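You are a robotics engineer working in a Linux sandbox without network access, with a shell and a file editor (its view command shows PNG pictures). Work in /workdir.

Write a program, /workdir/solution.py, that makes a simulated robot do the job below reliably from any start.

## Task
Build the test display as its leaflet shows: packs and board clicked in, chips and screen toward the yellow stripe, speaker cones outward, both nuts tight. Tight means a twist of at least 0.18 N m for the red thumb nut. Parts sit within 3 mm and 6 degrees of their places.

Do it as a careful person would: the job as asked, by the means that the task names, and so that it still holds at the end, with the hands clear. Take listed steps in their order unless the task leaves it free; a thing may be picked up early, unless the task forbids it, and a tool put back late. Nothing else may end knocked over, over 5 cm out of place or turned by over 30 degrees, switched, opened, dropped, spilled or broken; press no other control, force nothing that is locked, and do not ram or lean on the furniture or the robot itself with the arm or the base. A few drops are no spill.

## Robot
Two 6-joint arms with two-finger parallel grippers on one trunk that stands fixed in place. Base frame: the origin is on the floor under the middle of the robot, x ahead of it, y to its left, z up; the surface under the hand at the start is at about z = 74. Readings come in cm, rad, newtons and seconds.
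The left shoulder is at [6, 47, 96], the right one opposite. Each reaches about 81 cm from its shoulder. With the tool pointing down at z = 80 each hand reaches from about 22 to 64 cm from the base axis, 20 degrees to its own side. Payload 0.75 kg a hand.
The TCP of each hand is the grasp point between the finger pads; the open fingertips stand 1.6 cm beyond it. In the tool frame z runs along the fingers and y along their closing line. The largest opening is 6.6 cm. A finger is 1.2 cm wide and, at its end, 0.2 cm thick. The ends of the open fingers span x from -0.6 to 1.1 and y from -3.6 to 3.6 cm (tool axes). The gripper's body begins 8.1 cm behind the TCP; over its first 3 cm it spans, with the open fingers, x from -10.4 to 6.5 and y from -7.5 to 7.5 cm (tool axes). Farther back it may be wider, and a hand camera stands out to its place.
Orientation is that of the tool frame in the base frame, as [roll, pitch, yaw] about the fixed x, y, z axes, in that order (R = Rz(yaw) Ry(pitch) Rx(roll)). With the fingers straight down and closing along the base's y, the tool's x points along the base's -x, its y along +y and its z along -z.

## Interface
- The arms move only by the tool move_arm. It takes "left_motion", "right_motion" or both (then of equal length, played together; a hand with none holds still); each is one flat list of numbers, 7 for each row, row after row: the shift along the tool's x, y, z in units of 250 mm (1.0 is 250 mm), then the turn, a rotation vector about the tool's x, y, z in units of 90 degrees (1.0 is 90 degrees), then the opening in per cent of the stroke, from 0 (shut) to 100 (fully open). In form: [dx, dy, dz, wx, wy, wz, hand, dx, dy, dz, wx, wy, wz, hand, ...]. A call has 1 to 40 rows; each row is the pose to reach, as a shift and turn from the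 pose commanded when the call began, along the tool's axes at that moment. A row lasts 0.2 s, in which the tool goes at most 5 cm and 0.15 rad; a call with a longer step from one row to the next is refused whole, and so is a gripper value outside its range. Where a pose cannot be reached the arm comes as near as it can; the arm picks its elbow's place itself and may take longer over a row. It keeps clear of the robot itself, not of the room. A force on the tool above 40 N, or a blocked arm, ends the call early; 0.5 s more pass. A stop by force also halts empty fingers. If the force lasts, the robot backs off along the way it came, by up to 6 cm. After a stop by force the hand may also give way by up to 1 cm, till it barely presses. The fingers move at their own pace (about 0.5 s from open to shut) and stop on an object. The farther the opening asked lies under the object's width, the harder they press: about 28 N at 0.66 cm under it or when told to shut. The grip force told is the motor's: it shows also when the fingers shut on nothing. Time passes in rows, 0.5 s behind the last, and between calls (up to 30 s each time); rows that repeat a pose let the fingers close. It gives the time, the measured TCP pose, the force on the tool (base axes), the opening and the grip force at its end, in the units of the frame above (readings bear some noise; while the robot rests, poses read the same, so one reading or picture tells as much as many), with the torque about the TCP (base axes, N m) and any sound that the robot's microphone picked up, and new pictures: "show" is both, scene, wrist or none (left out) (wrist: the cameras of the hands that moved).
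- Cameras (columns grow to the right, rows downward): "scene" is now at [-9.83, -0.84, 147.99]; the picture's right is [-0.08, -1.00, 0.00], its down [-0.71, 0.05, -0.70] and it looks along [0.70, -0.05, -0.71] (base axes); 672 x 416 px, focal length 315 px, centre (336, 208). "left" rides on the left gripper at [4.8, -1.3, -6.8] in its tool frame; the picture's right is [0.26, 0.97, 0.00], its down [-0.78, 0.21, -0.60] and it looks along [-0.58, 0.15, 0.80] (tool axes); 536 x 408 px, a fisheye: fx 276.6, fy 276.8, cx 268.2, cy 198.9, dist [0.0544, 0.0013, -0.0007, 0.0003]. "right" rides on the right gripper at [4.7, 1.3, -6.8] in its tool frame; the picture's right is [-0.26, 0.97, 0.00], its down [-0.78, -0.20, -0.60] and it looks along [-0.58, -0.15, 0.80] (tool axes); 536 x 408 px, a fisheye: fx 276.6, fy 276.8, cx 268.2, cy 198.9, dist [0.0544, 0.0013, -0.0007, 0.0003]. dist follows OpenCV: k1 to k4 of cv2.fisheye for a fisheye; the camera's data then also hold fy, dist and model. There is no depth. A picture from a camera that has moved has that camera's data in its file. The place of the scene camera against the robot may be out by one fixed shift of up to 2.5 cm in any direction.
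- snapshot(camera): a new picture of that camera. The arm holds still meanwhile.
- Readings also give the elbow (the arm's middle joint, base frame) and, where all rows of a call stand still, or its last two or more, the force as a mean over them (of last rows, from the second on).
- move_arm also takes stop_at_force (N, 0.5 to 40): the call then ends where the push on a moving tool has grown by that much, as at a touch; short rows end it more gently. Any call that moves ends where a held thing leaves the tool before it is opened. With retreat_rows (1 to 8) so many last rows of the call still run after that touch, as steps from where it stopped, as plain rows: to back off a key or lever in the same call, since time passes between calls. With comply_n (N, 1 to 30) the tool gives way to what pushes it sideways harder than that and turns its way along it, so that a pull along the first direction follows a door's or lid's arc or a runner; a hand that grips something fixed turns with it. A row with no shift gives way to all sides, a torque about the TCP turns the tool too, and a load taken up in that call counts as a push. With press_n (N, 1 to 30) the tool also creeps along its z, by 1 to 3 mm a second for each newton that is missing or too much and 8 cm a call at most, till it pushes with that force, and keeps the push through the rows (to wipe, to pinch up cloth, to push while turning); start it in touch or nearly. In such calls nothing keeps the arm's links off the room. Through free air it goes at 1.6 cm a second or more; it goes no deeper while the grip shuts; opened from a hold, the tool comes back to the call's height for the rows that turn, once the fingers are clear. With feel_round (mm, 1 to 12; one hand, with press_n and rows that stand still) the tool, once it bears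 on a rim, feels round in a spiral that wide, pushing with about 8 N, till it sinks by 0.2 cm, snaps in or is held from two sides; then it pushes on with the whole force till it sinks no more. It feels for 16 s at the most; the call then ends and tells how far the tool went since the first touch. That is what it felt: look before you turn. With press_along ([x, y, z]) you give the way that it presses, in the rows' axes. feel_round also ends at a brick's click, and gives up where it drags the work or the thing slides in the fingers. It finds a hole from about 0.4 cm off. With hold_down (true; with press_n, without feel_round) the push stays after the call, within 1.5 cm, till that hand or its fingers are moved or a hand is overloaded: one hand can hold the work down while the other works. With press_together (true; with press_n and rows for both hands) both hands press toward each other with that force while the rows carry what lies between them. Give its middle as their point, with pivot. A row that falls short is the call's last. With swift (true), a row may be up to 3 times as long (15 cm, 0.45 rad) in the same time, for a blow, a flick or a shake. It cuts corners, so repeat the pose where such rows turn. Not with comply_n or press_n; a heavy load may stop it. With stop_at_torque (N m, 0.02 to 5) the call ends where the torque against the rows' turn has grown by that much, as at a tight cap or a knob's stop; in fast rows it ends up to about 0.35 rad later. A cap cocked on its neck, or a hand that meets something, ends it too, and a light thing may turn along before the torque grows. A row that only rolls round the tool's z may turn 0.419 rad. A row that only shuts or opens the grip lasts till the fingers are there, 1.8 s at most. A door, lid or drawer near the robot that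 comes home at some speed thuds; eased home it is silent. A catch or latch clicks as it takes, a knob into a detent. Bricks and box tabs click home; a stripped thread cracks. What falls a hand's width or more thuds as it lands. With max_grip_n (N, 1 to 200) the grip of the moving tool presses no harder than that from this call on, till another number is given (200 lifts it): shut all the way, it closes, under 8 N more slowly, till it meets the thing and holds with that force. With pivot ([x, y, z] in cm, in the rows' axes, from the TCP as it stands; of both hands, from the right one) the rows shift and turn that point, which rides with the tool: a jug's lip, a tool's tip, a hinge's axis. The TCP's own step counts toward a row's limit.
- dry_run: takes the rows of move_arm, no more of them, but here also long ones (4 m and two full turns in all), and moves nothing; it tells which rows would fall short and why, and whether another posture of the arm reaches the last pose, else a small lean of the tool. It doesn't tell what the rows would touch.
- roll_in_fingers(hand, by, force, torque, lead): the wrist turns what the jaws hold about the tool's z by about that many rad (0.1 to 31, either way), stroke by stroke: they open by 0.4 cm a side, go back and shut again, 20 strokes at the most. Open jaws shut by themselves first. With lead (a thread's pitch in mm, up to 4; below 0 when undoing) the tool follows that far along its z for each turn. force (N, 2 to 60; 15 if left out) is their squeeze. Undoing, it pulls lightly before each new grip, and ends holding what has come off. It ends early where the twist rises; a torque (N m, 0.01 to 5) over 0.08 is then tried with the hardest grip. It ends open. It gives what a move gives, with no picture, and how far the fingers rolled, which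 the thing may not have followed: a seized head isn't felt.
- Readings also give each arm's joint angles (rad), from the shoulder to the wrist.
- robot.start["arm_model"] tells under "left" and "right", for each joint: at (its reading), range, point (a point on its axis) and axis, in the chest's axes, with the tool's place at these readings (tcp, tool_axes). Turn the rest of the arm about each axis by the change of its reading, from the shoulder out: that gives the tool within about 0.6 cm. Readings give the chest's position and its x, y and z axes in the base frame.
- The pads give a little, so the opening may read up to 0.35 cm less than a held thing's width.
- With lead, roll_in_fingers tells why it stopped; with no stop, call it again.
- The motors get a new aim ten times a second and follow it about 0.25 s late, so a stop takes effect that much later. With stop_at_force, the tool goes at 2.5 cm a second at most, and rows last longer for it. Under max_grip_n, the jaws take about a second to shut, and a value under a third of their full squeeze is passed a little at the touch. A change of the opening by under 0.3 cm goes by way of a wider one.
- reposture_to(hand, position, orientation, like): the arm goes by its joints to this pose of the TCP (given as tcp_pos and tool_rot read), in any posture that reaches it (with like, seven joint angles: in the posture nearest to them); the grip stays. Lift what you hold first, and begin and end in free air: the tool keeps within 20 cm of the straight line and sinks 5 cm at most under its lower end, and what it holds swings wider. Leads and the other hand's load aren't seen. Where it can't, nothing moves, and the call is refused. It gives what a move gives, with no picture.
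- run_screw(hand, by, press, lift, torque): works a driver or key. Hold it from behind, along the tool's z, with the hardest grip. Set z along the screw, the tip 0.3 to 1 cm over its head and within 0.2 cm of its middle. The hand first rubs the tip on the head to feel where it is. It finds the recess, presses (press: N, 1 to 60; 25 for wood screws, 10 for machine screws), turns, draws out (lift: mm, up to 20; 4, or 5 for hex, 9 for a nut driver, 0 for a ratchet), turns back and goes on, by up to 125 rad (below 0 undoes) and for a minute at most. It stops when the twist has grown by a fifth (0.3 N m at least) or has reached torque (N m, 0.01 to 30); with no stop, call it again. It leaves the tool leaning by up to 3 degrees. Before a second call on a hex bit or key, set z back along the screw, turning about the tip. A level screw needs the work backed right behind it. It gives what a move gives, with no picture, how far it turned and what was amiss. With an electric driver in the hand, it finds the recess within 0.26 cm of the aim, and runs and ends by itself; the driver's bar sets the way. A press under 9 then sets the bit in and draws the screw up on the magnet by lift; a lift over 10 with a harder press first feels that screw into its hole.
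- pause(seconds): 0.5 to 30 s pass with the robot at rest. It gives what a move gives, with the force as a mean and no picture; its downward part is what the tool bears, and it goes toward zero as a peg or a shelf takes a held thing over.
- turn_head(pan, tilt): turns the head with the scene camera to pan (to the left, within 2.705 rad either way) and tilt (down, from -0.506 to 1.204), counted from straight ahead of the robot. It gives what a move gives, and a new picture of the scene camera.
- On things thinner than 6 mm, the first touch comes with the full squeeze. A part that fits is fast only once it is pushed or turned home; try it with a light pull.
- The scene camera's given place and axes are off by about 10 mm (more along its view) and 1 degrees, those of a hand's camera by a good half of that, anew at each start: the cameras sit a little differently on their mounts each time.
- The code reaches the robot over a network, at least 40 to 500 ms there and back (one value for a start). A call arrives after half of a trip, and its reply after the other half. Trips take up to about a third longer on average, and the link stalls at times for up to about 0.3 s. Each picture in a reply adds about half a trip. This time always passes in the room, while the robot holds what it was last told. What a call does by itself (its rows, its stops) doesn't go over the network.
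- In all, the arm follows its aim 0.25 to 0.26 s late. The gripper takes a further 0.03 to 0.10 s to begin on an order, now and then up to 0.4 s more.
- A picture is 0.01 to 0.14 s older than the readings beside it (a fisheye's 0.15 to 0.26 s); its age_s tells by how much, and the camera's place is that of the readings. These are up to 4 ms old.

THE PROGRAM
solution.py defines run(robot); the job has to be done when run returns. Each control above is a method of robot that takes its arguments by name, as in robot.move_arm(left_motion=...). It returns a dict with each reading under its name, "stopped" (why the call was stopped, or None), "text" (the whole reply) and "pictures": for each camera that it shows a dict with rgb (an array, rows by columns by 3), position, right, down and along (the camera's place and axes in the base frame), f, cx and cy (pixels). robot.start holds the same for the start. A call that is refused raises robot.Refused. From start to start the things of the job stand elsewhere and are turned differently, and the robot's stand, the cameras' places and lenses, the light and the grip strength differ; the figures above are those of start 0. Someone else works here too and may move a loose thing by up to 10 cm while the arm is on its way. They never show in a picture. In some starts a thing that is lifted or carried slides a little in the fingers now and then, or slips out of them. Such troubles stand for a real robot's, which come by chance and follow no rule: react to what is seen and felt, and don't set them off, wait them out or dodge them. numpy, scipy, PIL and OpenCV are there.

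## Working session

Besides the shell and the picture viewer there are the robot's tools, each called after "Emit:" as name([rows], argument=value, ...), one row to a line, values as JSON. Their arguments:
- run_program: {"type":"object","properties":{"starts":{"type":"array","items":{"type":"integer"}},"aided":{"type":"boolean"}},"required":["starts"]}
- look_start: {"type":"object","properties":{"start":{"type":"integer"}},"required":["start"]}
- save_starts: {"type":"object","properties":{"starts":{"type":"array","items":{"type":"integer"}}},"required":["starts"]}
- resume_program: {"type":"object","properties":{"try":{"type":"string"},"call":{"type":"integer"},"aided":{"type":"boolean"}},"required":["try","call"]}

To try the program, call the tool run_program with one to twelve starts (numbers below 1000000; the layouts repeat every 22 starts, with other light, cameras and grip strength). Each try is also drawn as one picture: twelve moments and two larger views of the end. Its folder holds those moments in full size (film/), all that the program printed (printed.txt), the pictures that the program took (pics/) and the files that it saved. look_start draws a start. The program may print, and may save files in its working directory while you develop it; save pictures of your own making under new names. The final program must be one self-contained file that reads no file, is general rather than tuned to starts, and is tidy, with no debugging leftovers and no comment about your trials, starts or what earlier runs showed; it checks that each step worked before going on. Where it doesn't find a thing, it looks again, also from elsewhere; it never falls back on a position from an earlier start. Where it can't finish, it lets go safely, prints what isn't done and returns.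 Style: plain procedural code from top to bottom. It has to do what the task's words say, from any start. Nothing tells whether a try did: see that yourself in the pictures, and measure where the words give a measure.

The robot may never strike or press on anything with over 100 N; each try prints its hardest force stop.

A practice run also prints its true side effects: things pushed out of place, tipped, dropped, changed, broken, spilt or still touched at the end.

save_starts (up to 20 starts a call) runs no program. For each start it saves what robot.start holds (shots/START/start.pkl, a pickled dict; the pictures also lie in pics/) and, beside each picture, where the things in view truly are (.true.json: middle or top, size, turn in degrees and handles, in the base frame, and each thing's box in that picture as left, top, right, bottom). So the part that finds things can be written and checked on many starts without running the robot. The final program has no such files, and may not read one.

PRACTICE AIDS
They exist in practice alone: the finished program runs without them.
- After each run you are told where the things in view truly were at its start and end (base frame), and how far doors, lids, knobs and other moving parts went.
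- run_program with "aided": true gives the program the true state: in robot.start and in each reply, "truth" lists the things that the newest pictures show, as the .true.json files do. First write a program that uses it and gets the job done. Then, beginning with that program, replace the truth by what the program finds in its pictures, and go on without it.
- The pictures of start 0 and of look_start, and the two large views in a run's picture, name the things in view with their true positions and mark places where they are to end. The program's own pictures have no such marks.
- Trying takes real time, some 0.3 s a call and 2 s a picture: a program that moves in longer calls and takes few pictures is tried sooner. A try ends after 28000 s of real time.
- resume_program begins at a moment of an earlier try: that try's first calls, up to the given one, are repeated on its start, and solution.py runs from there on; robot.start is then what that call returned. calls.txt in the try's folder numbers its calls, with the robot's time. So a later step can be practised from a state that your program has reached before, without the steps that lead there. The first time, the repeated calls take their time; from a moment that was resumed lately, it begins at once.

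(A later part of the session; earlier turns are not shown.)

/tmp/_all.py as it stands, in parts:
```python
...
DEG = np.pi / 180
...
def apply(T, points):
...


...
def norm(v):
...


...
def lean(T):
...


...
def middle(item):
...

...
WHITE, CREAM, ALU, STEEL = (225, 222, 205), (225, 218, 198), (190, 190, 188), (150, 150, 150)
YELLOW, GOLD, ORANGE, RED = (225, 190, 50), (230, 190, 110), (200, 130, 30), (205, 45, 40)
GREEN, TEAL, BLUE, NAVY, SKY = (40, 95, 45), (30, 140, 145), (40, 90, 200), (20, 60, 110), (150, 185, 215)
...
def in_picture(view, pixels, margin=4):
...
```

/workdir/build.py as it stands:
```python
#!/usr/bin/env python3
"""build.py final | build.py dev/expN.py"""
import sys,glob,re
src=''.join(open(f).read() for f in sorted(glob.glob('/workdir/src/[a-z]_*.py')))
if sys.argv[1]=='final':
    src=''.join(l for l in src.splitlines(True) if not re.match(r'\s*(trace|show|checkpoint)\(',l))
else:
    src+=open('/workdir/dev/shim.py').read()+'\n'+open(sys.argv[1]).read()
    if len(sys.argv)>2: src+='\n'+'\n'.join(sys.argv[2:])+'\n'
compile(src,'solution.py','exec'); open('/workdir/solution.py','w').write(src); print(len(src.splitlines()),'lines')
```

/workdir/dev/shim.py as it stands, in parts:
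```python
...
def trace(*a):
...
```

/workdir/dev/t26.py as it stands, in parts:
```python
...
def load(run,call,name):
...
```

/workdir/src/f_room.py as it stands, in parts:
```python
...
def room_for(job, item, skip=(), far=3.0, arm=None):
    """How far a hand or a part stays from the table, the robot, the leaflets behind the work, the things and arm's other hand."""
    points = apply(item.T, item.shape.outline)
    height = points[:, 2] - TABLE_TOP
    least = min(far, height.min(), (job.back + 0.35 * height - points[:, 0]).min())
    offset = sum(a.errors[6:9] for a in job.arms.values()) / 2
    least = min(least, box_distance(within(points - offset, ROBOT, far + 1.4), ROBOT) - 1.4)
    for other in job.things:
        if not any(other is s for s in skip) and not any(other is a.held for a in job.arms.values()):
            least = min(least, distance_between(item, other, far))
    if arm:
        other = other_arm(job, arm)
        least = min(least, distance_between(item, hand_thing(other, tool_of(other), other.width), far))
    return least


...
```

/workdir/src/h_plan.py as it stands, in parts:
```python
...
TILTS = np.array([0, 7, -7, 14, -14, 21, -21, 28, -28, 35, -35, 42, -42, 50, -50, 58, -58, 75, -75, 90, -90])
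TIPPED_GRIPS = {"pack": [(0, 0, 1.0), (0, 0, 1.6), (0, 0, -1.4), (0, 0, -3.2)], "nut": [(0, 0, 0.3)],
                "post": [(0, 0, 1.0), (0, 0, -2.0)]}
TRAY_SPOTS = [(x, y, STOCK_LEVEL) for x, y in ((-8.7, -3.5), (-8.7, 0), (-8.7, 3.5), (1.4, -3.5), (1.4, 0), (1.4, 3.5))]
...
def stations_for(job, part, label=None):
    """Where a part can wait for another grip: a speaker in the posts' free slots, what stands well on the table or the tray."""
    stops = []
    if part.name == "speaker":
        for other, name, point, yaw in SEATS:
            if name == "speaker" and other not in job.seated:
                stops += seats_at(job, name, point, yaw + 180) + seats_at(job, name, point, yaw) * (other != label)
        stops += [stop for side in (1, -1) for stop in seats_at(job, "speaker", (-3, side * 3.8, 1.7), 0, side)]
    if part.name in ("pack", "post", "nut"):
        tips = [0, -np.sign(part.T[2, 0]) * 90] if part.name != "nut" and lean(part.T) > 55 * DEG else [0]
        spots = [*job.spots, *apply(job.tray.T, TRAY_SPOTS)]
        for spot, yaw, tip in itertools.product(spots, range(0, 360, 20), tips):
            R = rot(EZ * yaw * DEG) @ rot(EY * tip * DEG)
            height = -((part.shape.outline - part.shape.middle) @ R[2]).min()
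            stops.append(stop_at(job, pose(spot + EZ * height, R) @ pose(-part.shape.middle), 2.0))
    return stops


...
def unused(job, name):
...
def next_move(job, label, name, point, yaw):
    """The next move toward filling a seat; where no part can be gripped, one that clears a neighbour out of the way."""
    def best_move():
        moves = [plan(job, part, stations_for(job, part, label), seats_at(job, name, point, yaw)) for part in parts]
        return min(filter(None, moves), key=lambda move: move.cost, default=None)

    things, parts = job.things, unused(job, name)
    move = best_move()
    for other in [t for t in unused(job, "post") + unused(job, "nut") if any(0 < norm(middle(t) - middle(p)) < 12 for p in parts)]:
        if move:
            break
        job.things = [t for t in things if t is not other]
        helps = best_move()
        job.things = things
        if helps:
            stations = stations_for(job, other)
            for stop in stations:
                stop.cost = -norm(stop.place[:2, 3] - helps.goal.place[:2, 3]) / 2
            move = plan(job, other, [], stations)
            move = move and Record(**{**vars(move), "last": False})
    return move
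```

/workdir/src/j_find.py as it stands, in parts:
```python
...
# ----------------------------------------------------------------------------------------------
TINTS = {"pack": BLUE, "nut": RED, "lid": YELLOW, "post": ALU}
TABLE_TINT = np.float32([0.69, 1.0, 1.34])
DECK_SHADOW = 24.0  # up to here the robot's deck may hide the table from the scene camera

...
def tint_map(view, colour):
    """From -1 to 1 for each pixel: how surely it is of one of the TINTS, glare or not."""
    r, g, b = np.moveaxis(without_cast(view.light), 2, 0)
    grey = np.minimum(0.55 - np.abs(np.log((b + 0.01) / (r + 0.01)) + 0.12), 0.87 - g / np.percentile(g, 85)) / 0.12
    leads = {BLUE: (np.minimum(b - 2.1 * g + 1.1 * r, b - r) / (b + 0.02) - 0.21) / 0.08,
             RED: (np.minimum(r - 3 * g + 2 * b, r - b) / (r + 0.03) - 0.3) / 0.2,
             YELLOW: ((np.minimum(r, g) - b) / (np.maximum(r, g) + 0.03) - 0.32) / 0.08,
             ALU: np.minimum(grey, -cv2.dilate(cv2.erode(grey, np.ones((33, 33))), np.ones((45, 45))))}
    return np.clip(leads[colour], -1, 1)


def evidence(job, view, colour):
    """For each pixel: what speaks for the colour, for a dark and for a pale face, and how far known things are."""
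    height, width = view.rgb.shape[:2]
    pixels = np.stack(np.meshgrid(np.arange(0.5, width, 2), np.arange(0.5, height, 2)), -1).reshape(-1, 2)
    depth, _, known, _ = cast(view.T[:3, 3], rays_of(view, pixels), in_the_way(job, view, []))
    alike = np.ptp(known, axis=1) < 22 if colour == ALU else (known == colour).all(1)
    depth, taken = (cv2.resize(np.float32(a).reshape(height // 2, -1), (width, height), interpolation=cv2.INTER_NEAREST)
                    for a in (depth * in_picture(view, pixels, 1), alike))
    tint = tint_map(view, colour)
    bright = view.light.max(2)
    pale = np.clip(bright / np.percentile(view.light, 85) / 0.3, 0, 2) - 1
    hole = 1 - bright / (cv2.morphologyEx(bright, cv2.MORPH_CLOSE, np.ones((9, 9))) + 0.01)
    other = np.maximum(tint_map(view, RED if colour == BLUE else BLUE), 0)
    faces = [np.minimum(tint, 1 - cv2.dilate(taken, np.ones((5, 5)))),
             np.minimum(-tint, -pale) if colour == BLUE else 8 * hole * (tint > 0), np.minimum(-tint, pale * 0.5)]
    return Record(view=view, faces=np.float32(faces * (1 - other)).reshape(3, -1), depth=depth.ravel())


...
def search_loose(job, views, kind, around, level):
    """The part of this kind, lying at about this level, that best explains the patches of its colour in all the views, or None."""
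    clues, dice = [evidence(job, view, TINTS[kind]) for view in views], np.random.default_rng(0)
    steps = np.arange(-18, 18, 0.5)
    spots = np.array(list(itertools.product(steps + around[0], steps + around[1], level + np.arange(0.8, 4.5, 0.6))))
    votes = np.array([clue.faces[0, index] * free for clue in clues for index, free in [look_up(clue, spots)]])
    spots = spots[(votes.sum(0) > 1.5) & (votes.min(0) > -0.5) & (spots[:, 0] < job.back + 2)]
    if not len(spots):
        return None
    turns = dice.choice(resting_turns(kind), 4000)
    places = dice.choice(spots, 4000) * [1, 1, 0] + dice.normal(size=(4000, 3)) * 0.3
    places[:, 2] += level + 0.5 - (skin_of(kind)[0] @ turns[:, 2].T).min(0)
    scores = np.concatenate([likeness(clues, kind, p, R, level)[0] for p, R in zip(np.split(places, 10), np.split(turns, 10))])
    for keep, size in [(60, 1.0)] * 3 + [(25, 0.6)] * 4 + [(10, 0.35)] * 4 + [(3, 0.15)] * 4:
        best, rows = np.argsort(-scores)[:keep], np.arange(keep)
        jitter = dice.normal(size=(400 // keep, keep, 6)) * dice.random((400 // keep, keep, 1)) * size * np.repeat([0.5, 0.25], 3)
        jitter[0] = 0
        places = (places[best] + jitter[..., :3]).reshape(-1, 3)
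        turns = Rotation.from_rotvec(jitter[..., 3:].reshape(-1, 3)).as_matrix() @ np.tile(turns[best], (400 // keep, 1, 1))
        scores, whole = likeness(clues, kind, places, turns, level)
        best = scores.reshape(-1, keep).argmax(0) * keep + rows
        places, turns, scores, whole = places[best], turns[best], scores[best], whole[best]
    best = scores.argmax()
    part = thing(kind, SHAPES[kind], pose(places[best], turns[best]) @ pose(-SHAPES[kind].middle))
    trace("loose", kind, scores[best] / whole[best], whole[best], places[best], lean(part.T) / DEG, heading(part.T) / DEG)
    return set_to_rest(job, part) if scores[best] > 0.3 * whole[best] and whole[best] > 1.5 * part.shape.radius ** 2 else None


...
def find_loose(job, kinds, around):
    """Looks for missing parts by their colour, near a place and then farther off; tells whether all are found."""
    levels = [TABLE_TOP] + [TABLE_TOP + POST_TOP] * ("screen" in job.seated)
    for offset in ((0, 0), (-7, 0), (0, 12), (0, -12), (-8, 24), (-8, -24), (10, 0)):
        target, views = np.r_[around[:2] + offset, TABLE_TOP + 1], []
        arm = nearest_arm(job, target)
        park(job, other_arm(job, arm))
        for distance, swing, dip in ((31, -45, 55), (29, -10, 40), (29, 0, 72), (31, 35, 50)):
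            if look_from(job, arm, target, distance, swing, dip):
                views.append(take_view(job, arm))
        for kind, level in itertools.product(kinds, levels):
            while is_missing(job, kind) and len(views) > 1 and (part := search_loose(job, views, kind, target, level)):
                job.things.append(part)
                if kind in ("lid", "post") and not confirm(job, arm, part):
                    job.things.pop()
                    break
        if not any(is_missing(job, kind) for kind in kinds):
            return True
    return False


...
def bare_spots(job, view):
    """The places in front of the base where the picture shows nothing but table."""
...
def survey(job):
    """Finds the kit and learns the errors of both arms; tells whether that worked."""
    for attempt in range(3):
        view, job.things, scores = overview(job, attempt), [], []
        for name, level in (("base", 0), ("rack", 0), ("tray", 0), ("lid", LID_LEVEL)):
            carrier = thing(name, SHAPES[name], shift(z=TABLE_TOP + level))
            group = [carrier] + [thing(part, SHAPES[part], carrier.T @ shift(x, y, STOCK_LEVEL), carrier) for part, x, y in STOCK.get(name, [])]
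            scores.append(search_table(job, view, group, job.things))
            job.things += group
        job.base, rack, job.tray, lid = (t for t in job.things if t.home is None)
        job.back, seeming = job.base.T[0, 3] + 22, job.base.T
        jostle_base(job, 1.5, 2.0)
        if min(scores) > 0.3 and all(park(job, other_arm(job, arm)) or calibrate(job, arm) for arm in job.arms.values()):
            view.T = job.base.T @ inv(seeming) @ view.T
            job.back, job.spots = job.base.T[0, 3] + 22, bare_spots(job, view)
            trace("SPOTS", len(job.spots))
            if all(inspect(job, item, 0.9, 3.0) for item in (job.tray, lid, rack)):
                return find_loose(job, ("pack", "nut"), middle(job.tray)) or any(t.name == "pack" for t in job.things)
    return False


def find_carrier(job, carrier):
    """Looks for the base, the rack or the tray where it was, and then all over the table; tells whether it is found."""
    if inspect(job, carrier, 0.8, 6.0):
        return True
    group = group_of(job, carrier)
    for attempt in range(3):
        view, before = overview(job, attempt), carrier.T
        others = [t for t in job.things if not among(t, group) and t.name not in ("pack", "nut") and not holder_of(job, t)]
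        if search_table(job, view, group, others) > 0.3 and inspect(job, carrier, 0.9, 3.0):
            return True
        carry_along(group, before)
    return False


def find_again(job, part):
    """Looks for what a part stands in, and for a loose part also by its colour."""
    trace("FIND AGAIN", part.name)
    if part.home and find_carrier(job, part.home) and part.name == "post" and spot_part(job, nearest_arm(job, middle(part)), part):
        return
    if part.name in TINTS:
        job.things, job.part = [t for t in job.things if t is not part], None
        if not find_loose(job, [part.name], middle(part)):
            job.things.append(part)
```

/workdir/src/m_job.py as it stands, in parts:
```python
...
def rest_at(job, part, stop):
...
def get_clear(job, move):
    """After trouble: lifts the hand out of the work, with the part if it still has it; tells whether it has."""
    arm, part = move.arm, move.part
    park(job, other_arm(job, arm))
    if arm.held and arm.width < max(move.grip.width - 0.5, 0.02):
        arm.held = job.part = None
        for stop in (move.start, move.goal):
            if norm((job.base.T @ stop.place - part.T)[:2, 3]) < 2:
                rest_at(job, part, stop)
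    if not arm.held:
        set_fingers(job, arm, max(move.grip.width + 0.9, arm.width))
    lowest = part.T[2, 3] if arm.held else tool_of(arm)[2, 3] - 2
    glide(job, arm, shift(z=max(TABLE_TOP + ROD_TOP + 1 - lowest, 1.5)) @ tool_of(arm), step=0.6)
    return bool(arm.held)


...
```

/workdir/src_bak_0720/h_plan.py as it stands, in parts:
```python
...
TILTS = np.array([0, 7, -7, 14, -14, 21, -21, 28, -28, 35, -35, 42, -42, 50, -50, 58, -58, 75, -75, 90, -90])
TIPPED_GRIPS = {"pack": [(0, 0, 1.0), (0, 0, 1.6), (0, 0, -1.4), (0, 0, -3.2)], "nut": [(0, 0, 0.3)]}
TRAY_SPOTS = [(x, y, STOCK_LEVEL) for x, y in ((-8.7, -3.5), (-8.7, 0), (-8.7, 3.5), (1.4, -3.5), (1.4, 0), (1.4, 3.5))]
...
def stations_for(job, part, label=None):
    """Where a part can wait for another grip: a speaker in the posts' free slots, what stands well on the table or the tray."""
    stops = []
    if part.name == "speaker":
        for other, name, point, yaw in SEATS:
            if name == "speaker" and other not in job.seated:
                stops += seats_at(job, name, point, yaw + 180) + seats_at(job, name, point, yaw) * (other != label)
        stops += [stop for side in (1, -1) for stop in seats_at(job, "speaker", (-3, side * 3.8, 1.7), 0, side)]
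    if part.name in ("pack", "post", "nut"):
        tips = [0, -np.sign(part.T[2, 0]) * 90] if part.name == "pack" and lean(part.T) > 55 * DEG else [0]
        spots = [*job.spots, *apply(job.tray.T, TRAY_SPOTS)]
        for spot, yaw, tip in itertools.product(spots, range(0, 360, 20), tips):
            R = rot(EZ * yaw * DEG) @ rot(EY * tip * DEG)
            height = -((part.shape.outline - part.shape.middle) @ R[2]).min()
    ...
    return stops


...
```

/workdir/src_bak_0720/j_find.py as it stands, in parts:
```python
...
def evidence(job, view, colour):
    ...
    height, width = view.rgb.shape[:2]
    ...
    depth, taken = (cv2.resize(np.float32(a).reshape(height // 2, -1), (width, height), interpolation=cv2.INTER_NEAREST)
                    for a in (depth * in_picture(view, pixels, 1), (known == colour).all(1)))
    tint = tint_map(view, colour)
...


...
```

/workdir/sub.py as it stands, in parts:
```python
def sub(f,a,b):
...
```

```bash
cd /workdir; cat src/e_calib.py src/g_motion.py; cat dev/t40.py; cat dev/t21.py; cat dev/exp5.py
```

```text
# ----------------------------------------------------------------------------------------------
# What is not known exactly, in one Kalman filter. For each arm: six joint offsets, a shift of the
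# shoulder, the camera's mount, and an error of the present posture. Then the loose base's place on
# the table, and the pose of the part being worked on (in the hand's frame while it is held)
# ----------------------------------------------------------------------------------------------
POSTURE_DOUBT = np.r_[[0.07] * 3, [0.16 * DEG] * 3]
ARM_DOUBT = np.r_[np.array([2.0, 0.8, 0.8, 2.0, 2.0, 2.2]) * DEG, 1.5, 1.5, 0.5, [0.45] * 3, [0.45 * DEG] * 3, POSTURE_DOUBT]
SPAN = {"left": np.arange(0, 21), "right": np.arange(21, 42)}
BASE, PART, UNKNOWNS = np.arange(42, 45), np.arange(45, 51), 51
ON_TABLE = np.eye(6)[:, [0, 1, 5]]


def make_arm(hand, reply):
    T = read_pose(reply, hand)
    q = inverse(hand, T)
    lens = make_view(reply["pictures"][hand])
    return Record(name=hand, errors=np.zeros(21), q=q, aim=q, play=np.zeros(6), load=np.zeros(6), opening=100.0,
                  width=reply[hand + "_gripper_width"], lens=lens, mount=inv(T) @ lens.T, held=None, grip=None)


def make_job(robot):
    return Record(robot=robot, arms={hand: make_arm(hand, robot.start) for hand in HANDS}, things=[], seated={}, done=[],
                  doubt=np.diag(np.r_[ARM_DOUBT, ARM_DOUBT, np.zeros(9)] ** 2), base=None, part=None, move=None,
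                  back=200.0, tray=None, spots=[], scene_shift=np.zeros(3), heard="")


def group_of(job, carrier):
    return [carrier] + [t for t in job.things if t.home is carrier]


def other_arm(job, arm):
    return job.arms["left" if arm.name == "right" else "right"]


def holder_of(job, part):
    return next((arm for arm in job.arms.values() if arm.held is part), None)


def tool_at(arm, q, errors=None):
    errors = arm.errors if errors is None else errors
    return nudge(pose(errors[6:9]) @ forward(arm.name, q + errors[:6])[0], errors[15:])


def tool_of(arm):
    return tool_at(arm, arm.q)


def joints_for(arm, T):
    return inverse(arm.name, pose(-arm.errors[6:9]) @ nudge(T, -arm.errors[15:])) - arm.errors[:6]


def mount_of(arm, errors=None):
    return nudge(arm.mount, (arm.errors if errors is None else errors)[9:15])


def loosen(job, span, ways, keep=1.0):
    """Adds to the doubt about some unknowns, keeping a share of what was known of them."""
    job.doubt[span] *= keep
    job.doubt[:, span] *= keep
    job.doubt[np.ix_(span, span)] += ways @ ways.T


def note_posture(job, arm, q):
    keep = np.exp(-norm(q - arm.q) / 0.9)
    arm.q, arm.errors = q, np.r_[arm.errors[:15], arm.errors[15:] * keep]
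    loosen(job, SPAN[arm.name][15:], np.diag(POSTURE_DOUBT) * np.sqrt(1 - keep * keep), keep)
    if arm.held:
        arm.held.T = tool_of(arm) @ arm.grip


def jostle_base(job, slide, twist):
    loosen(job, BASE, np.diag([slide, slide, twist * DEG]))


def attend(job, part, ways, pivot=None):
    """Makes this the part being worked on; it may be off by the ways, turning about the pivot."""
    holder = holder_of(job, part)
    origin = (holder.grip if holder else part.T)[:3, 3]
    lever = np.zeros(3) if pivot is None else origin - pivot
    job.part = part
    loosen(job, PART, np.vstack([ways[:3] + np.cross(ways[3:].T, lever).T, ways[3:]]), 0.0)


def pose_if(job, item, step):
    """Where a thing or a hand would be if the unknowns were changed by the step."""
    def tool(arm):
        return tool_at(arm, arm.q, arm.errors + step[SPAN[arm.name]])

    if item.name in HANDS:
        return tool(item)
    if item is job.base:
        return nudge(item.T, ON_TABLE @ step[BASE])
    holder = holder_of(job, item)
    return tool(holder) @ nudge(holder.grip, step[PART]) if holder else nudge(item.T, step[PART])


def doubt_in_view(job, arm, item):
    """How a thing's seeming pose in the arm's camera answers to the unknowns, and the ways in which it may be off."""
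    def seen(step):
        return camera @ inv(pose_if(job, arm, step) @ mount_of(arm, arm.errors + step[SPAN[arm.name]])) @ pose_if(job, item, step)

    camera = tool_of(arm) @ mount_of(arm)
    here = seen(np.zeros(UNKNOWNS))
    response = np.array([gap(here, seen(step)) for step in np.eye(UNKNOWNS) * 1e-4]).T * 1e4
    return response, np.linalg.cholesky(response @ job.doubt @ response.T + np.diag([0.01] * 3 + [0.03 * DEG] * 3) ** 2)


def learn(job, response, ways, result, worth):
    """Updates the unknowns from a fit, which counts for so many independent marks at the most."""
    information, share = np.linalg.inv(result.spread), min(1.0, worth / result.count)
    spread = np.linalg.inv(share * information + (1 - share) * np.eye(6))
    gain = job.doubt @ response.T @ np.linalg.inv(ways).T
    step = gain @ spread @ information @ result.values * share
    job.doubt = job.doubt - gain @ (np.eye(6) - spread) @ gain.T
    carry_along([t for t in group_of(job, job.base) if t is not job.part], nudge(job.base.T, ON_TABLE @ step[BASE]))
    if job.part and not holder_of(job, job.part):
        carry_along(group_of(job, job.part), nudge(job.part.T, step[PART]))
    for arm in job.arms.values():
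        arm.errors = arm.errors + step[SPAN[arm.name]]
        if arm.held:
            arm.grip = nudge(arm.grip, step[PART])
            arm.held.T = tool_of(arm) @ arm.grip


# ----------------------------------------------------------------------------------------------
# Motion. Each joint trails its command by a sag and by a play that depends on its last direction
# ----------------------------------------------------------------------------------------------
STIFFNESS = np.array([68.0, 240.0, 230.0, 23.0, 50.0, 10.0])  # N m per rad


def require(condition, trouble):
    if not condition:
        raise RuntimeError(trouble)


def order(job, name, **arguments):
    """Calls the robot and takes over its readings."""
    reply = getattr(job.robot, name)(**arguments)
    job.heard += "".join(line for line in reply["text"].splitlines() if line.startswith("heard"))
    for arm in job.arms.values():
        if arm.name + "_tcp_pos" in reply:
            note_posture(job, arm, inverse(arm.name, read_pose(reply, arm.name)))
            arm.width = reply[arm.name + "_gripper_width"]
    return reply


def trailing(q, play):
    """How far each joint rests beyond its command."""
    load = 6.35 * np.sin(q[1] + ELBOW_BEND) + 3.85 * np.sin(q[1] + q[2])
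    sag = np.array([0, 2.5 * load, 7, 0, 0, 0])
    slack = np.array([0.3 * load, 4.8 + 1.12 * load, 5, 1.8, 1, 2.2])
    return (sag - slack * play) * 1e-3


def follow(job, arm, joints, loads=None, hold=0, **options):
    """Runs through the joint positions, one row each or more; gives the last reply. A stop not asked for is an error.

    With loads (joint torques, one for each position) the tool is meant to bear on something."""
    def command(q):
        return forward(arm.name, q - trailing(q, play))[0]

    play, last = arm.play, arm.aim - arm.load / STIFFNESS
    path = [(command(arm.aim), play, arm.aim, arm.load)]
    for q, load in zip(joints, np.zeros((len(joints), 6)) if loads is None else loads):
        play, last = np.clip(play + (q - last) / 0.0012, -1, 1), q
        start, goal = path[-1][0], command(q + load / STIFFNESS)
        step = gap(start, goal)
        count = int(max(norm(step[:3]) / 4.5, norm(step[3:]) / 0.14)) + 1
        path += [(blend(start, goal, (k + 1) / count), play, q + load / STIFFNESS, load) for k in range(count)]
    path += path[-1:] * hold
    for first in range(0, len(path) - 1, 40):
        origin, rows = inv(path[first][0]), []
        for T, arm.play, arm.aim, arm.load in path[first + 1:first + 41]:
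            rows += [*(origin @ T)[:3, 3] / 25, *rotvec(origin @ T) / (np.pi / 2), arm.opening]
        reply = order(job, "move_arm", **{arm.name + "_motion": [float(v) for v in rows]}, **options)
        if reply["stopped"]:
            arm.play, arm.load = np.zeros(6), np.zeros(6)
            arm.aim = arm.q + trailing(arm.q, arm.play)
            require("the torque grew" in reply["stopped"], f"the {arm.name} arm was stopped: {reply['stopped']}")
            return reply
    if loads is None:
        arm.aim = arm.aim + (arm.q - arm.aim) * np.clip(0.55 + norm(path[-1][2] - path[0][2]) * 2, 0, 1)
    return reply


def line(arm, start, goals, step=1.5):
    """Joint positions along straight lines through the goals."""
    joints = []
    for goal in goals:
        way = gap(start, goal)
        count = int(max(norm(way[:3]) / step, norm(way[3:]) / 0.08)) + 1
        joints += [joints_for(arm, blend(start, goal, (k + 1) / count)) for k in range(count)]
        start = goal
    return joints


def glide(job, arm, *goals, step=1.5, hold=0):
    return follow(job, arm, line(arm, tool_of(arm), goals, step), hold=hold)


def levers(arm, q, point):
    """How a point that rides with the tool moves with each joint."""
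    _, points, axes = forward(arm.name, q + arm.errors[:6])
    return np.vstack([np.cross(axes, point - arm.errors[6:9] - points).T, axes.T])


def load_for(arm, q, point, force):
    return levers(arm, q, point)[:3].T @ force / 100


def fine_step(arm, q, point, move, twist=0.0):
    """A small shift of a point and turn about the vertical, by the joints that have the least play."""
    ways, joints = ([0, 1, 2, 5], [0, 1, 4, 5]) if move[2] else ([0, 1, 5], [0, 4, 5])
    step = np.zeros(6)
    step[joints] = np.linalg.solve(levers(arm, q, point)[np.ix_(ways, joints)], np.r_[move, 0, 0, twist][ways])
    return step


def settle(job, arm, goal, point=PAD, tolerance=0.1, height=0.2, tries=4):
    """Corrects the tool's place till a point of it is near its goal, sideways and in height."""
    for attempt in range(tries + 1):
        T = tool_of(arm)
        off, twist = apply(goal, point) - apply(T, point), gap(T, goal)[3:]
        size = max(norm(off[:2]) / tolerance, abs(off[2]) / height, norm(twist[:2]) / (1.0 * DEG), abs(twist[2]) / (0.5 * DEG))
        trace("settle", attempt, off * 10, twist / DEG)
        if size < 1 + 0.15 * attempt or attempt == tries:
            return size < 3
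        wanted = fine_step(arm, arm.q, apply(T, point), off * [1, 1, abs(off[2]) > 0.7 * height], twist[2])
        if norm(off[:2]) > 0.4 or norm(twist[:2]) > 0.9 * DEG:
            wanted = joints_for(arm, goal) - arm.q
        follow(job, arm, [arm.aim + wanted * 0.45, arm.aim + wanted * 0.9], hold=1)


def way_out(job, arm, q):
    """Joint positions that draw an empty hand back toward its shoulder till it could rise past the other hand."""
    other, T, path = other_arm(job, arm), tool_at(arm, q), [q]
    beside, back = hand_thing(other, tool_of(other), other.width), pose(unit((SHOULDER[arm.name] - T[:3, 3]) * [1, 1, 0]) * 2.5)
    while len(path) < 6 and any(distance_between(hand_thing(arm, shift(z=z) @ T, 6.6), beside) < 2.5 for z in range(0, 17, 4)):
        T = back @ T
        if arm.held or room_for(job, hand_thing(arm, T, 6.6)) < 2:
            break
        path.append(joints_for(arm, T))
    return path


def climb(arm, path, height):
    """Goes on from joint positions by raising the tool straight up, or by the shoulder alone where the arm gets too long."""
    path, steps = list(path), int(np.ceil(height / 2.5))
    for _ in range(steps):
        higher = joints_for(arm, shift(z=height / steps) @ tool_at(arm, path[-1]))
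        path.append(higher if higher[2] - ELBOW_BEND > 0.3 and higher[4] > 0.3 else path[-1] - np.eye(6)[1] * height / steps / 60)
    return path


def travel_path(job, arm, q):
    """A path by the joints, begun and ended as high up as it takes to clear the things."""
    def room(joints):
        T = tool_at(arm, joints)
        bodies = [hand_thing(arm, T, width)] + ([thing("part", arm.held.shape, T @ arm.grip)] if arm.held else [])
        return min(room_for(job, body, far=2.0, arm=arm) for body in bodies)

    width, best = max(arm.width, arm.opening * 0.066), (-np.inf, None)
    needed, ends = min(room(arm.q), room(q), 1.8) - 0.05, [way_out(job, arm, end) for end in (arm.q, q)]
    for level, least in ((0, 0), (85, 1), (89, 2), (93, 3), (97, 5), (101, 8), (106, 12)):
        up, down = (climb(arm, end, max(level - tool_at(arm, end[0])[2, 3], least)) for end in ends)
        span = gap(tool_at(arm, up[-1]), tool_at(arm, down[-1]))
        share = np.linspace(0, 1, int(max(norm(span[:3]) / 3.2, np.abs(down[-1] - up[-1]).max() / 0.11)) + 4)
        across_top = [up[-1] + (down[-1] - up[-1]) * s for s in share - np.sin(2 * np.pi * share) / (2 * np.pi) * 0.6]
        spare = min(map(room, across_top))
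        best = max(best, (spare, up[1:] + across_top + down[-2::-1]), key=lambda b: b[0])
        if spare >= (1.75 if least else needed) and (least or needed > 1.2 or norm(span[:3]) < 3):
            break
    return best[1]


def travel(job, arm, goal, opening=None):
    if opening is not None:
        arm.opening = opening
    return follow(job, arm, travel_path(job, arm, joints_for(arm, goal)), hold=1)


def set_fingers(job, arm, width, rows=3, **options):
    arm.opening = float(np.clip(width / 0.066, 0, 100))
    return order(job, "move_arm", **{arm.name + "_motion": [0, 0, 0, 0, 0, 0, arm.opening] * rows}, **options)
exec(open('/workdir/dev/redo.py').read())
for d in sorted(glob.glob('runs/01[37]_start*')) if len(sys.argv)<2 else ['runs/'+a for a in sys.argv[1:]]:
    run=d[5:]; L=lines(run)
    n=int([l for l in L if ' loose ' in l][0].split()[0])
    views=[view_at(job_at(run,c),run,c) for c in range(n-6,n+1,2) if glob.glob(f'{d}/fits/pic_{c:04d}*')]
    job=job_at(run,n); out=[]
    for kind in ('pack','nut'):
        for k in range(3):
            del LOG[:]; part=search_loose(job,views,kind,np.r_[middle(job.tray)[:2],75],18)
            out.append('%.2f/%d'%LOG[-1][2:4]+('' if part else 'x') if LOG else '-')
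            if not part: break
            job.things.append(part); out[-1]+='(%.1f %d)'%(middle(part)[2],lean(part.T)/DEG)
    print(run,len(views),*out,flush=True)
exec(open('/workdir/dev/lib.py').read())
sh=open('/workdir/dev/shim.py').read(); exec(sh[sh.index('NAMES ='):].replace('def seed','import json\ndef seed'))
LOG=[]
def trace(*a): LOG.append(a)
def fake_job(s,sign=1):
    st,tr=shot(s); job=make_job(Record(start=st)); job.things=seed(s); get=lambda n:[t for t in job.things if t.name==n]
    job.base=get('base')[0]; job.back=job.base.T[0,3]+22
    for t in job.things:
        if t.tilt>10:
            m=middle(t); t.T=pose(m,t.T[:3,:3]@rot(EY*t.tilt*DEG*sign))@pose(-t.shape.middle)
            alt=thing(t.name,t.shape,pose(m,rot(EZ*heading(t.T))@rot(-EY*t.tilt*DEG*sign))@pose(-t.shape.middle))
            if t.name=='pack' and t.tilt<60 and alt.T[0,2]>t.T[0,2]: t.T=alt.T
    b=job.base.T[:3,3]; job.spots=[np.array([b[0]-10.6,b[1]+y,74]) for y in(-12,-8,-4,0,4,8,12)]+[np.array([b[0]-8.8,b[1]+y,74]) for y in(-4,0,4)]; job.tray=get('tray')[0]
    return job
if __name__=='__main__':
  for a in sys.argv[1:]:
    s=abs(int(a)); job=fake_job(s,-1 if a[0]=='-' else 1); t0=time.time(); out=[]
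    for label,name,point,yaw in SEATS:
        o=name[:4]+' '
        for k in range(6):
            m=next_move(job,label,name,point,yaw)
            if not m: o+='NONE!!'; t=([t for t in job.things if t.name==name and not among(t,job.seated.values())]+[thing(name,SHAPES[name],np.eye(4))])[0]; t.T=job.base.T@pose(point,rot(EZ*yaw*DEG)); break
            t=m.part; g=m.grip; t.T=job.base.T@m.goal.place; t.home=job.base if m.goal.seat else None
            o+='%s%s%d%s%s%s%s'%('' if t.name==name else '['+t.name+']',m.arm.name[0].upper(),g.tilt,'w' if g.width>3 else '','+%.1f'%g.cost if g.cost>.3 else '','s%.1f'%m.goal.short if m.goal.short else '','g' if m.goal.guide else '')
            if m.last: o+='(%.0f)'%(m.cost-4); break
            o+='>'
        out.append(o); job.seated[label]=t
    print(a,'|'.join(out),'%.0fs'%(time.time()-t0),flush=True)
RESUME=None; UNTIL=14; _run=run
def run(robot):
    robot=_wrap(robot); del SEATS[UNTIL:]
    try:
        if RESUME:
            job=restore(RESUME,robot); job.__dict__.setdefault('done',list(job.seated)); build(job); wind_up(job)
        else: _run(robot)
    except Exception:
        import traceback; trace(traceback.format_exc()); print(traceback.format_exc()[-600:])
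    print(DEV.calls, round(DEV.clock))
```

```bash
cd /workdir; python3 - <<'E'
import json,glob
for s in range(22):
    f=glob.glob(f'shots/{s}/**/*scene*.true.json',recursive=True)[0]
    d=json.load(open(f)); L=d if isinstance(d,list) else d.get('things',d)
    if s==0: print([ (t.get('name')) for t in L]); print(L[0])
    b=[t for t in L if 'base' in t['name'] and 'rod' not in t['name']][0]
    p=lambda t:t.get('middle') or t.get('top')
    print(s,[(t['name'][:14],round(p(t)[0]-p(b)[0],1),round(p(t)[1]-p(b)[1],1),p(t)[2],t['size']) for t in L if p(t)[1]-p(b)[1]>30 or p(t)[1]-p(b)[1]<-30])
E
```

```text
['screen panel', 'back wall', 'display lid', 'slotted post', 'slotted post', 'slotted post', 'slotted post', 'speaker plate', 'speaker plate', 'driver board', 'battery pack', 'red thumb nut', 'battery pack', 'red thumb nut', 'display base', 'panel rack']
{'name': 'screen panel', 'centre': [29.2, 28.7, 78.6], 'size': [12.5, 0.5, 7.9], 'yaw': -90.0, 'tilt': 0, 'foot_top_z': [74.6, 82.5], 'box': [172, 285, 236, 306]}Traceback (most recent call last):
  File "<stdin>", line 8, in <module>
TypeError: 'NoneType' object is not subscriptable
```

```bash
cd /workdir; python3 - <<'E'
import json,glob
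names=set()
for s in range(22):
    seen={}
    for f in glob.glob(f'shots/{s}/**/*.true.json',recursive=True):
        d=json.load(open(f)); L=d if isinstance(d,list) else d.get('things',d)
        for t in L: seen[t['name']]=t
    p=lambda t:t.get('centre') or t.get('top')
    b=seen['display base']
    names|=set(seen)
    print(s,[(t['name'][:14],round(p(t)[0]-p(b)[0],1),round(p(t)[1]-p(b)[1],1),p(t)[2],t['size'],t.get('yaw')) for t in seen.values() if p(t)[1]-p(b)[1]>30 or p(t)[1]-p(b)[1]<-30 or 'rack' in t['name']])
print(names)
E
ls runs/019_start*/ | head -20
```

```text
0 [('panel rack', -0.8, 18.2, 74.8, [15.6, 26.0, 1.6], -90.0)]
1 []
2 [('panel rack', 0.6, 18.6, 74.8, [15.6, 26.0, 1.6], -92.0)]
3 []
4 [('panel rack', 4.4, 20.8, 74.8, [15.6, 26.0, 1.6], -82.0)]
5 []
6 [('panel rack', -0.3, 22.6, 74.8, [15.6, 26.0, 1.6], -91.0)]
7 []
runs/019_start0/:
calls.txt
film
film.png
fits
log.txt
pics
printed.txt
solution.py
state_0036.pkl
state_0187.pkl
state_0218.pkl
state_0268.pkl
state_0418.pkl
state_0481.pkl
state_0558.pkl
trace.txt

runs/019_start16/:
calls.txtTraceback (most recent call last):
  File "<stdin>", line 9, in <module>
KeyError: 'display base'
```

View /workdir/start0/pics/000_scene.png

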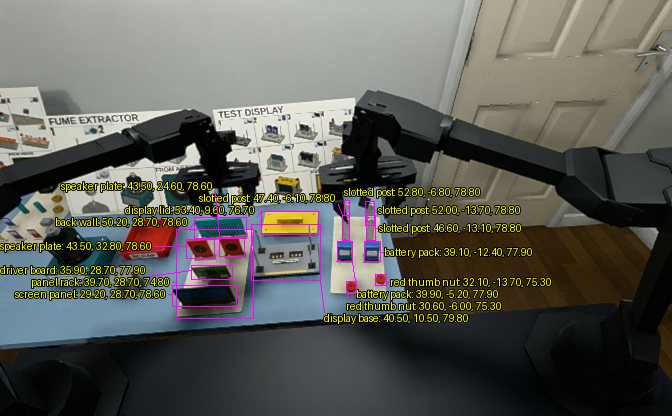

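```bash
cd /workdir; cat sub.py; python3 - <<'E'
from sub import sub
sub('j','TINTS = {"pack": BLUE, "nut": RED, "lid": YELLOW, "post": ALU}','TINTS = {"pack": BLUE, "nut": RED, "lid": YELLOW}')
sub('j','''    grey = np.minimum(0.55 - np.abs(np.log((b + 0.01) / (r + 0.01)) + 0.12), 0.87 - g / np.percentile(g, 85)) / 0.12
''','')
sub('j','''(np.maximum(r, g) + 0.03) - 0.32) / 0.08,
             ALU: np.minimum(grey, -cv2.dilate(cv2.erode(grey, np.ones((33, 33))), np.ones((45, 45))))}''','''(np.maximum(r, g) + 0.03) - 0.32) / 0.08}''')
sub('j','''    alike = np.ptp(known, axis=1) < 22 if colour == ALU else (known == colour).all(1)
''','')
sub('j','in_picture(view, pixels, 1), alike))','in_picture(view, pixels, 1), (known == colour).all(1)))')
sub('j','if kind in ("lid", "post") and not confirm','if kind == "lid" and not confirm')
sub('j','(spots[:, 0] < job.back + 2)]','(spots[:, 0] < job.back + 2) & (spots[:, 1] < job.side)]')
sub('j','''            job.back, job.spots = job.base.T[0, 3] + 22, bare_spots(job, view)''','''            (job.back, job.side), job.spots = job.base.T[:2, 3] + KIT_EXTENT, bare_spots(job, view)''')
sub('j','''        job.back, seeming = job.base.T[0, 3] + 22, job.base.T''','''        (job.back, job.side), seeming = job.base.T[:2, 3] + KIT_EXTENT, job.base.T''')
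sub('j','''DECK_SHADOW = 24.0''','''KIT_EXTENT = (22.0, 33.0)  # from the base to the leaflets behind it and to the other equipment on its left
DECK_SHADOW = 24.0''')
sub('e','back=200.0, ','back=200.0, side=200.0, ')
sub('f','''    """How far a hand or a part stays from the table, the robot, the leaflets behind the work, the things and arm's other hand."""''','''    """How far a hand or a part stays from the table, the robot, what stands round the kit, the things and arm's other hand."""''')
sub('f','''    least = min(far, height.min(), (job.back + 0.35 * height - points[:, 0]).min())''','''    floor = np.clip(1.1 * (points[:, 1] - job.side), 0, 17)
    least = min(far, (height - floor).min(), (job.back + 0.35 * height - points[:, 0]).min())''')
s=open('src/j_find.py').read()
i=s.index('def find_again')
s=s[:i]+'''def find_again(job, part):
    """Looks for a part by its colour, or else for what it stands in."""
    trace("FIND AGAIN", part.name)
    if part.name not in TINTS:
        return find_carrier(job, part.home or part)
    if part.home is job.base:
        find_carrier(job, job.base)
    job.things, job.part = [t for t in job.things if t is not part], None
    if not find_loose(job, [part.name], middle(part)):
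        job.things.append(part)
'''
open('src/j_find.py','w').write(s)
sub('j','''    """Looks for the base, the rack or the tray where it was, and then all over the table; tells whether it is found."""''','''    """Looks for a standing thing, with what stands in it, where it was and then all over the table; tells whether it is found."""''')
sub('h','''TIPPED_GRIPS = {"pack": [(0, 0, 1.0), (0, 0, 1.6), (0, 0, -1.4), (0, 0, -3.2)], "nut": [(0, 0, 0.3)],
                "post": [(0, 0, 1.0), (0, 0, -2.0)]}''','''TIPPED_GRIPS = {"pack": [(0, 0, 1.0), (0, 0, 1.6), (0, 0, -1.4), (0, 0, -3.2)], "nut": [(0, 0, 0.3)]}''')
sub('h','if part.name != "nut" and lean(part.T) > 55 * DEG','if part.name == "pack" and lean(part.T) > 55 * DEG')
sub('h','''    things, parts = job.things, unused(job, name)
''','''    things, parts = job.things, unused(job, name)
    parts = [part for part in parts if norm(part.T[:3, 3] - apply(job.base.T, point)) < 1.5] or parts
''')
sub('m','''        for stop in (move.start, move.goal):
            if norm((job.base.T @ stop.place - part.T)[:2, 3]) < 2:
                rest_at(job, part, stop)
''','''        aways = [norm((job.base.T @ stop.place - part.T)[:2, 3]) for stop in (move.start, move.goal)]
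        if min(aways) < 2 or part.name not in TINTS:
            rest_at(job, part, move.start if aways[0] < aways[1] else move.goal)
''')
E
grep -n "job.back" dev/*.py | head -20; diff src/h_plan.py src_bak_0720/h_plan.py; diff src/m_job.py src_bak_0720/m_job.py
```

```text
def sub(f,a,b):
    f=f if '/' in f else [g for g in __import__('glob').glob('/workdir/src/%s_*.py'%f)][0]
    s=open(f).read(); assert s.count(a)==1,(f,s.count(a),a); open(f,'w').write(s.replace(a,b))
dev/exp1.py:25:        job.things=seed(DEV.start); job.base=[t for t in job.things if t.name=='base'][0]; job.back=job.base.T[0,3]+22
dev/exp4.py:28:        job.things=seed(DEV.start); job.base=[t for t in job.things if t.name=='base'][0]; job.back=job.base.T[0,3]+22
dev/t21.py:7:    job.base=get('base')[0]; job.back=job.base.T[0,3]+22
dev/t33.py:5:    carry_along(group_of(job,job.base),shift(bx,by,74)); job.things=group_of(job,job.base); job.back=bx+22
dev/t42.py:14:            m=(own==k)&(dist<45)&(P[:,0]<job.back-3)&(P[:,0]>job.base.T[0,3]-12)&(P[:,1]>job.base.T[1,3]-26)
35c35
<             ("back wall", "wall", (3, 0, 1.7), 0), ("screen", "screen", (-3, 0, 1.7), 0), ("lid", "lid", (0, 0, POST_TOP), 0),
---
>             ("back wall", "wall", (3, 0, 1.7), 0), ("screen", "screen", (-3, 0, 1.7), 0), ("lid", "lid", (0, 0, 9.7), 0),
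88c88
<     return Record(place=inv(job.base.T) @ T, rise=rise, seat=seat, home=job.base if seat else None, cost=cost, short=short, guide=guide)
---
>     return Record(place=inv(job.base.T) @ T, rise=rise, seat=seat, cost=cost, short=short, guide=guide)
170d169
<     start.home = part.home
203d201
<     parts = [part for part in parts if norm(part.T[:3, 3] - apply(job.base.T, point)) < 1.5] or parts
11,14d10
< def rest_at(job, part, stop):
<     part.T, part.home = job.base.T @ stop.place, stop.home
< 
< 
19c15
<     if arm.held and arm.width < max(move.grip.width - 0.5, 0.02):
---
>     if not (arm.held and arm.width > max(move.grip.width - 0.5, 0.02)):
21,24d16
<         aways = [norm((job.base.T @ stop.place - part.T)[:2, 3]) for stop in (move.start, move.goal)]
<         if min(aways) < 2 or part.name not in TINTS:
<             rest_at(job, part, move.start if aways[0] < aways[1] else move.goal)
<     if not arm.held:
43c35
<             require(find_carrier(job, job.base), "the base is lost")
---
>             require(find_again(job, job.base), "the base is lost")
52c44
<     part.home = move.goal.home
---
>     part.home = job.base if move.goal.seat else None
60,61c52,53
<         if stop.home and kind.foot is not None:
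<             seat, corner = stop.place @ shift(z=(0.8 - kind.drop) * (stop.home is not job.base)), corner_for(job, arm, stop)
---
>         if stop is move.start and move.home and kind.foot is not None:
>             seat, corner = stop.place @ shift(z=(0.8 - kind.drop) * (move.home is not job.base)), corner_for(job, arm, stop)
72c64
<     rest_at(job, part, stop)
---
>     part.T, part.home = job.base.T @ stop.place, move.home if stop is move.start else None
78c70
<         if is_missing(job, name):
---
>         if name in TINTS and sum(t.name == name for t in job.things) < 2:
86d77
<         job.move = move
108c99
<             find_carrier(job, job.base)
---
>             find_again(job, job.base)
122,123c113,114
<     """Puts down what is still held, takes the hands away and tells what is not done."""
<     for arm in sorted(job.arms.values(), key=lambda arm: not arm.held):
---
>     """Takes the hands away and tells what is not done."""
>     for arm in job.arms.values():
125,126d115
<             if arm.held and get_clear(job, job.move):
<                 put_away(job, job.move)
129c118
<             report(f"{arm.name} hand", trouble)
---
>             report("parking", trouble)
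140c129
<     except (RuntimeError, ValueError, robot.Refused) as trouble:
---
>     except (RuntimeError, robot.Refused) as trouble:
```

```bash
cd /workdir; sed -i 's/job.back=job.base.T\[0,3\]+22$/job.back=job.base.T[0,3]+22; job.side=job.base.T[1,3]+33/' dev/t21.py; cut -c1-30 v/t21a.txt v/t21b.txt | awk '{print $1}' | tr '\n' ' '; grep -n "restore" -A12 dev/shim.py | head -40
A=$(awk '{print $1}' v/t21a.txt); B=$(awk '{print $1}' v/t21b.txt)
(timeout 550 python3 dev/t21.py $A > v/t21c.txt 2>&1 &  timeout 550 python3 dev/t21.py $B > v/t21d.txt 2>&1; wait)
for p in "a c" "b d"; do set -- $p; diff <(sed 's/ [0-9]*s$//' v/t21$1.txt) <(sed 's/ [0-9]*s$//' v/t21$2.txt); done
```

```text
0 1 2 3 4 5 6 7 8 9 10 11 12 13 14 15 16 17 18 19 20 21 58:def restore(path, robot):
59-    job, DEV.calls = pickle.load(open(path, 'rb')); job.robot = robot
60-    for t in job.things: t.shape = SHAPES.get(t.name, t.shape)
61-    return job
62-NAMES = {'screen panel': 'screen', 'back wall': 'wall', 'display lid': 'lid', 'slotted post': 'post', 'speaker plate': 'speaker', 'driver board': 'board', 'battery pack': 'pack', 'red thumb nut': 'nut', 'display base': 'base', 'post board': 'tray', 'panel rack': 'rack'}
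63-def true_things(tr):
64-    out = []
65-    for x in tr:
66-        n = NAMES.get(x['name'])
67-        if n:
68-            c = x['centre']; T = pose([c[0], c[1], c[2] - x['size'][2] / 2 if n not in ('tray', 'rack', 'base') else 74], rot(EZ * (x['yaw'] + 90) * DEG))
69-            out.append(thing(n, SHAPES[n], T @ (shift(x=-.32) if n == 'speaker' else shift(x=.1) if n == 'board' else np.eye(4)))); out[-1].tilt = x['tilt']
70-    return out
```

```bash
cd /workdir; wc -l v/t21c.txt v/t21d.txt; sed -i 's/job = job, DEV/job = job, DEV/; s/    for t in job.things: t.shape = SHAPES.get(t.name, t.shape)$/    job.__dict__.setdefault("side", job.base.T[1,3]+33 if job.base else 200)\n&/' dev/shim.py; (timeout 500 python3 dev/fake.py 4 18 2>&1 | tail -8 &  timeout 500 python3 dev/fake.py 16 0 2>&1 | tail -8; wait); python3 build.py dev/exp5.py; rm -rf src_bak_0500; cp -r src src_bak_0825
```

```text
  11 v/t21c.txt
  11 v/t21d.txt
  22 total
16 12 calls 260 pics 84 sim 793 cpu 11 {'hand': (0.89, 'pack', ['travel', 'take', 'take'], ((np.float64(0.89), 'post'), 'right', array([ 44.73, -32.57,  85.5 ]), (16, 18))), 'part': (1.97, 'speaker', ['travel', 'bring', 'put_in'], None)} []
0 12 calls 267 pics 90 sim 791 cpu 13 {'hand': (1.95, 'post', ['travel', 'bring', 'set_down'], ((np.float64(1.29), 'post'), 'right', array([43.22, -8.28, 85.08]), (4, 14))), 'part': (1.86, 'pack', ['travel', 'bring', 'set_down'], None)} []
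4 12 calls 280 pics 96 sim 828 cpu 13 {'hand': (1.21, 'pack', ['travel', 'bring', 'put_in'], ((np.float64(1.21), 'base'), 'left', array([45.95,  3.05, 83.44]), (20, 22))), 'part': (1.81, 'post', ['travel', 'bring', 'put_in'], None)} []
18 12 calls 230 pics 78 sim 687 cpu 18 {'hand': (1.67, 'pack', ['travel', 'bring', 'set_down'], ((0.45, 'pack'), 'right', array([ 30.19, -32.71,  81.72]), (0, 37))), 'part': (1.95, 'speaker', ['travel', 'bring', 'put_in'], None)} []
2185 lines
```

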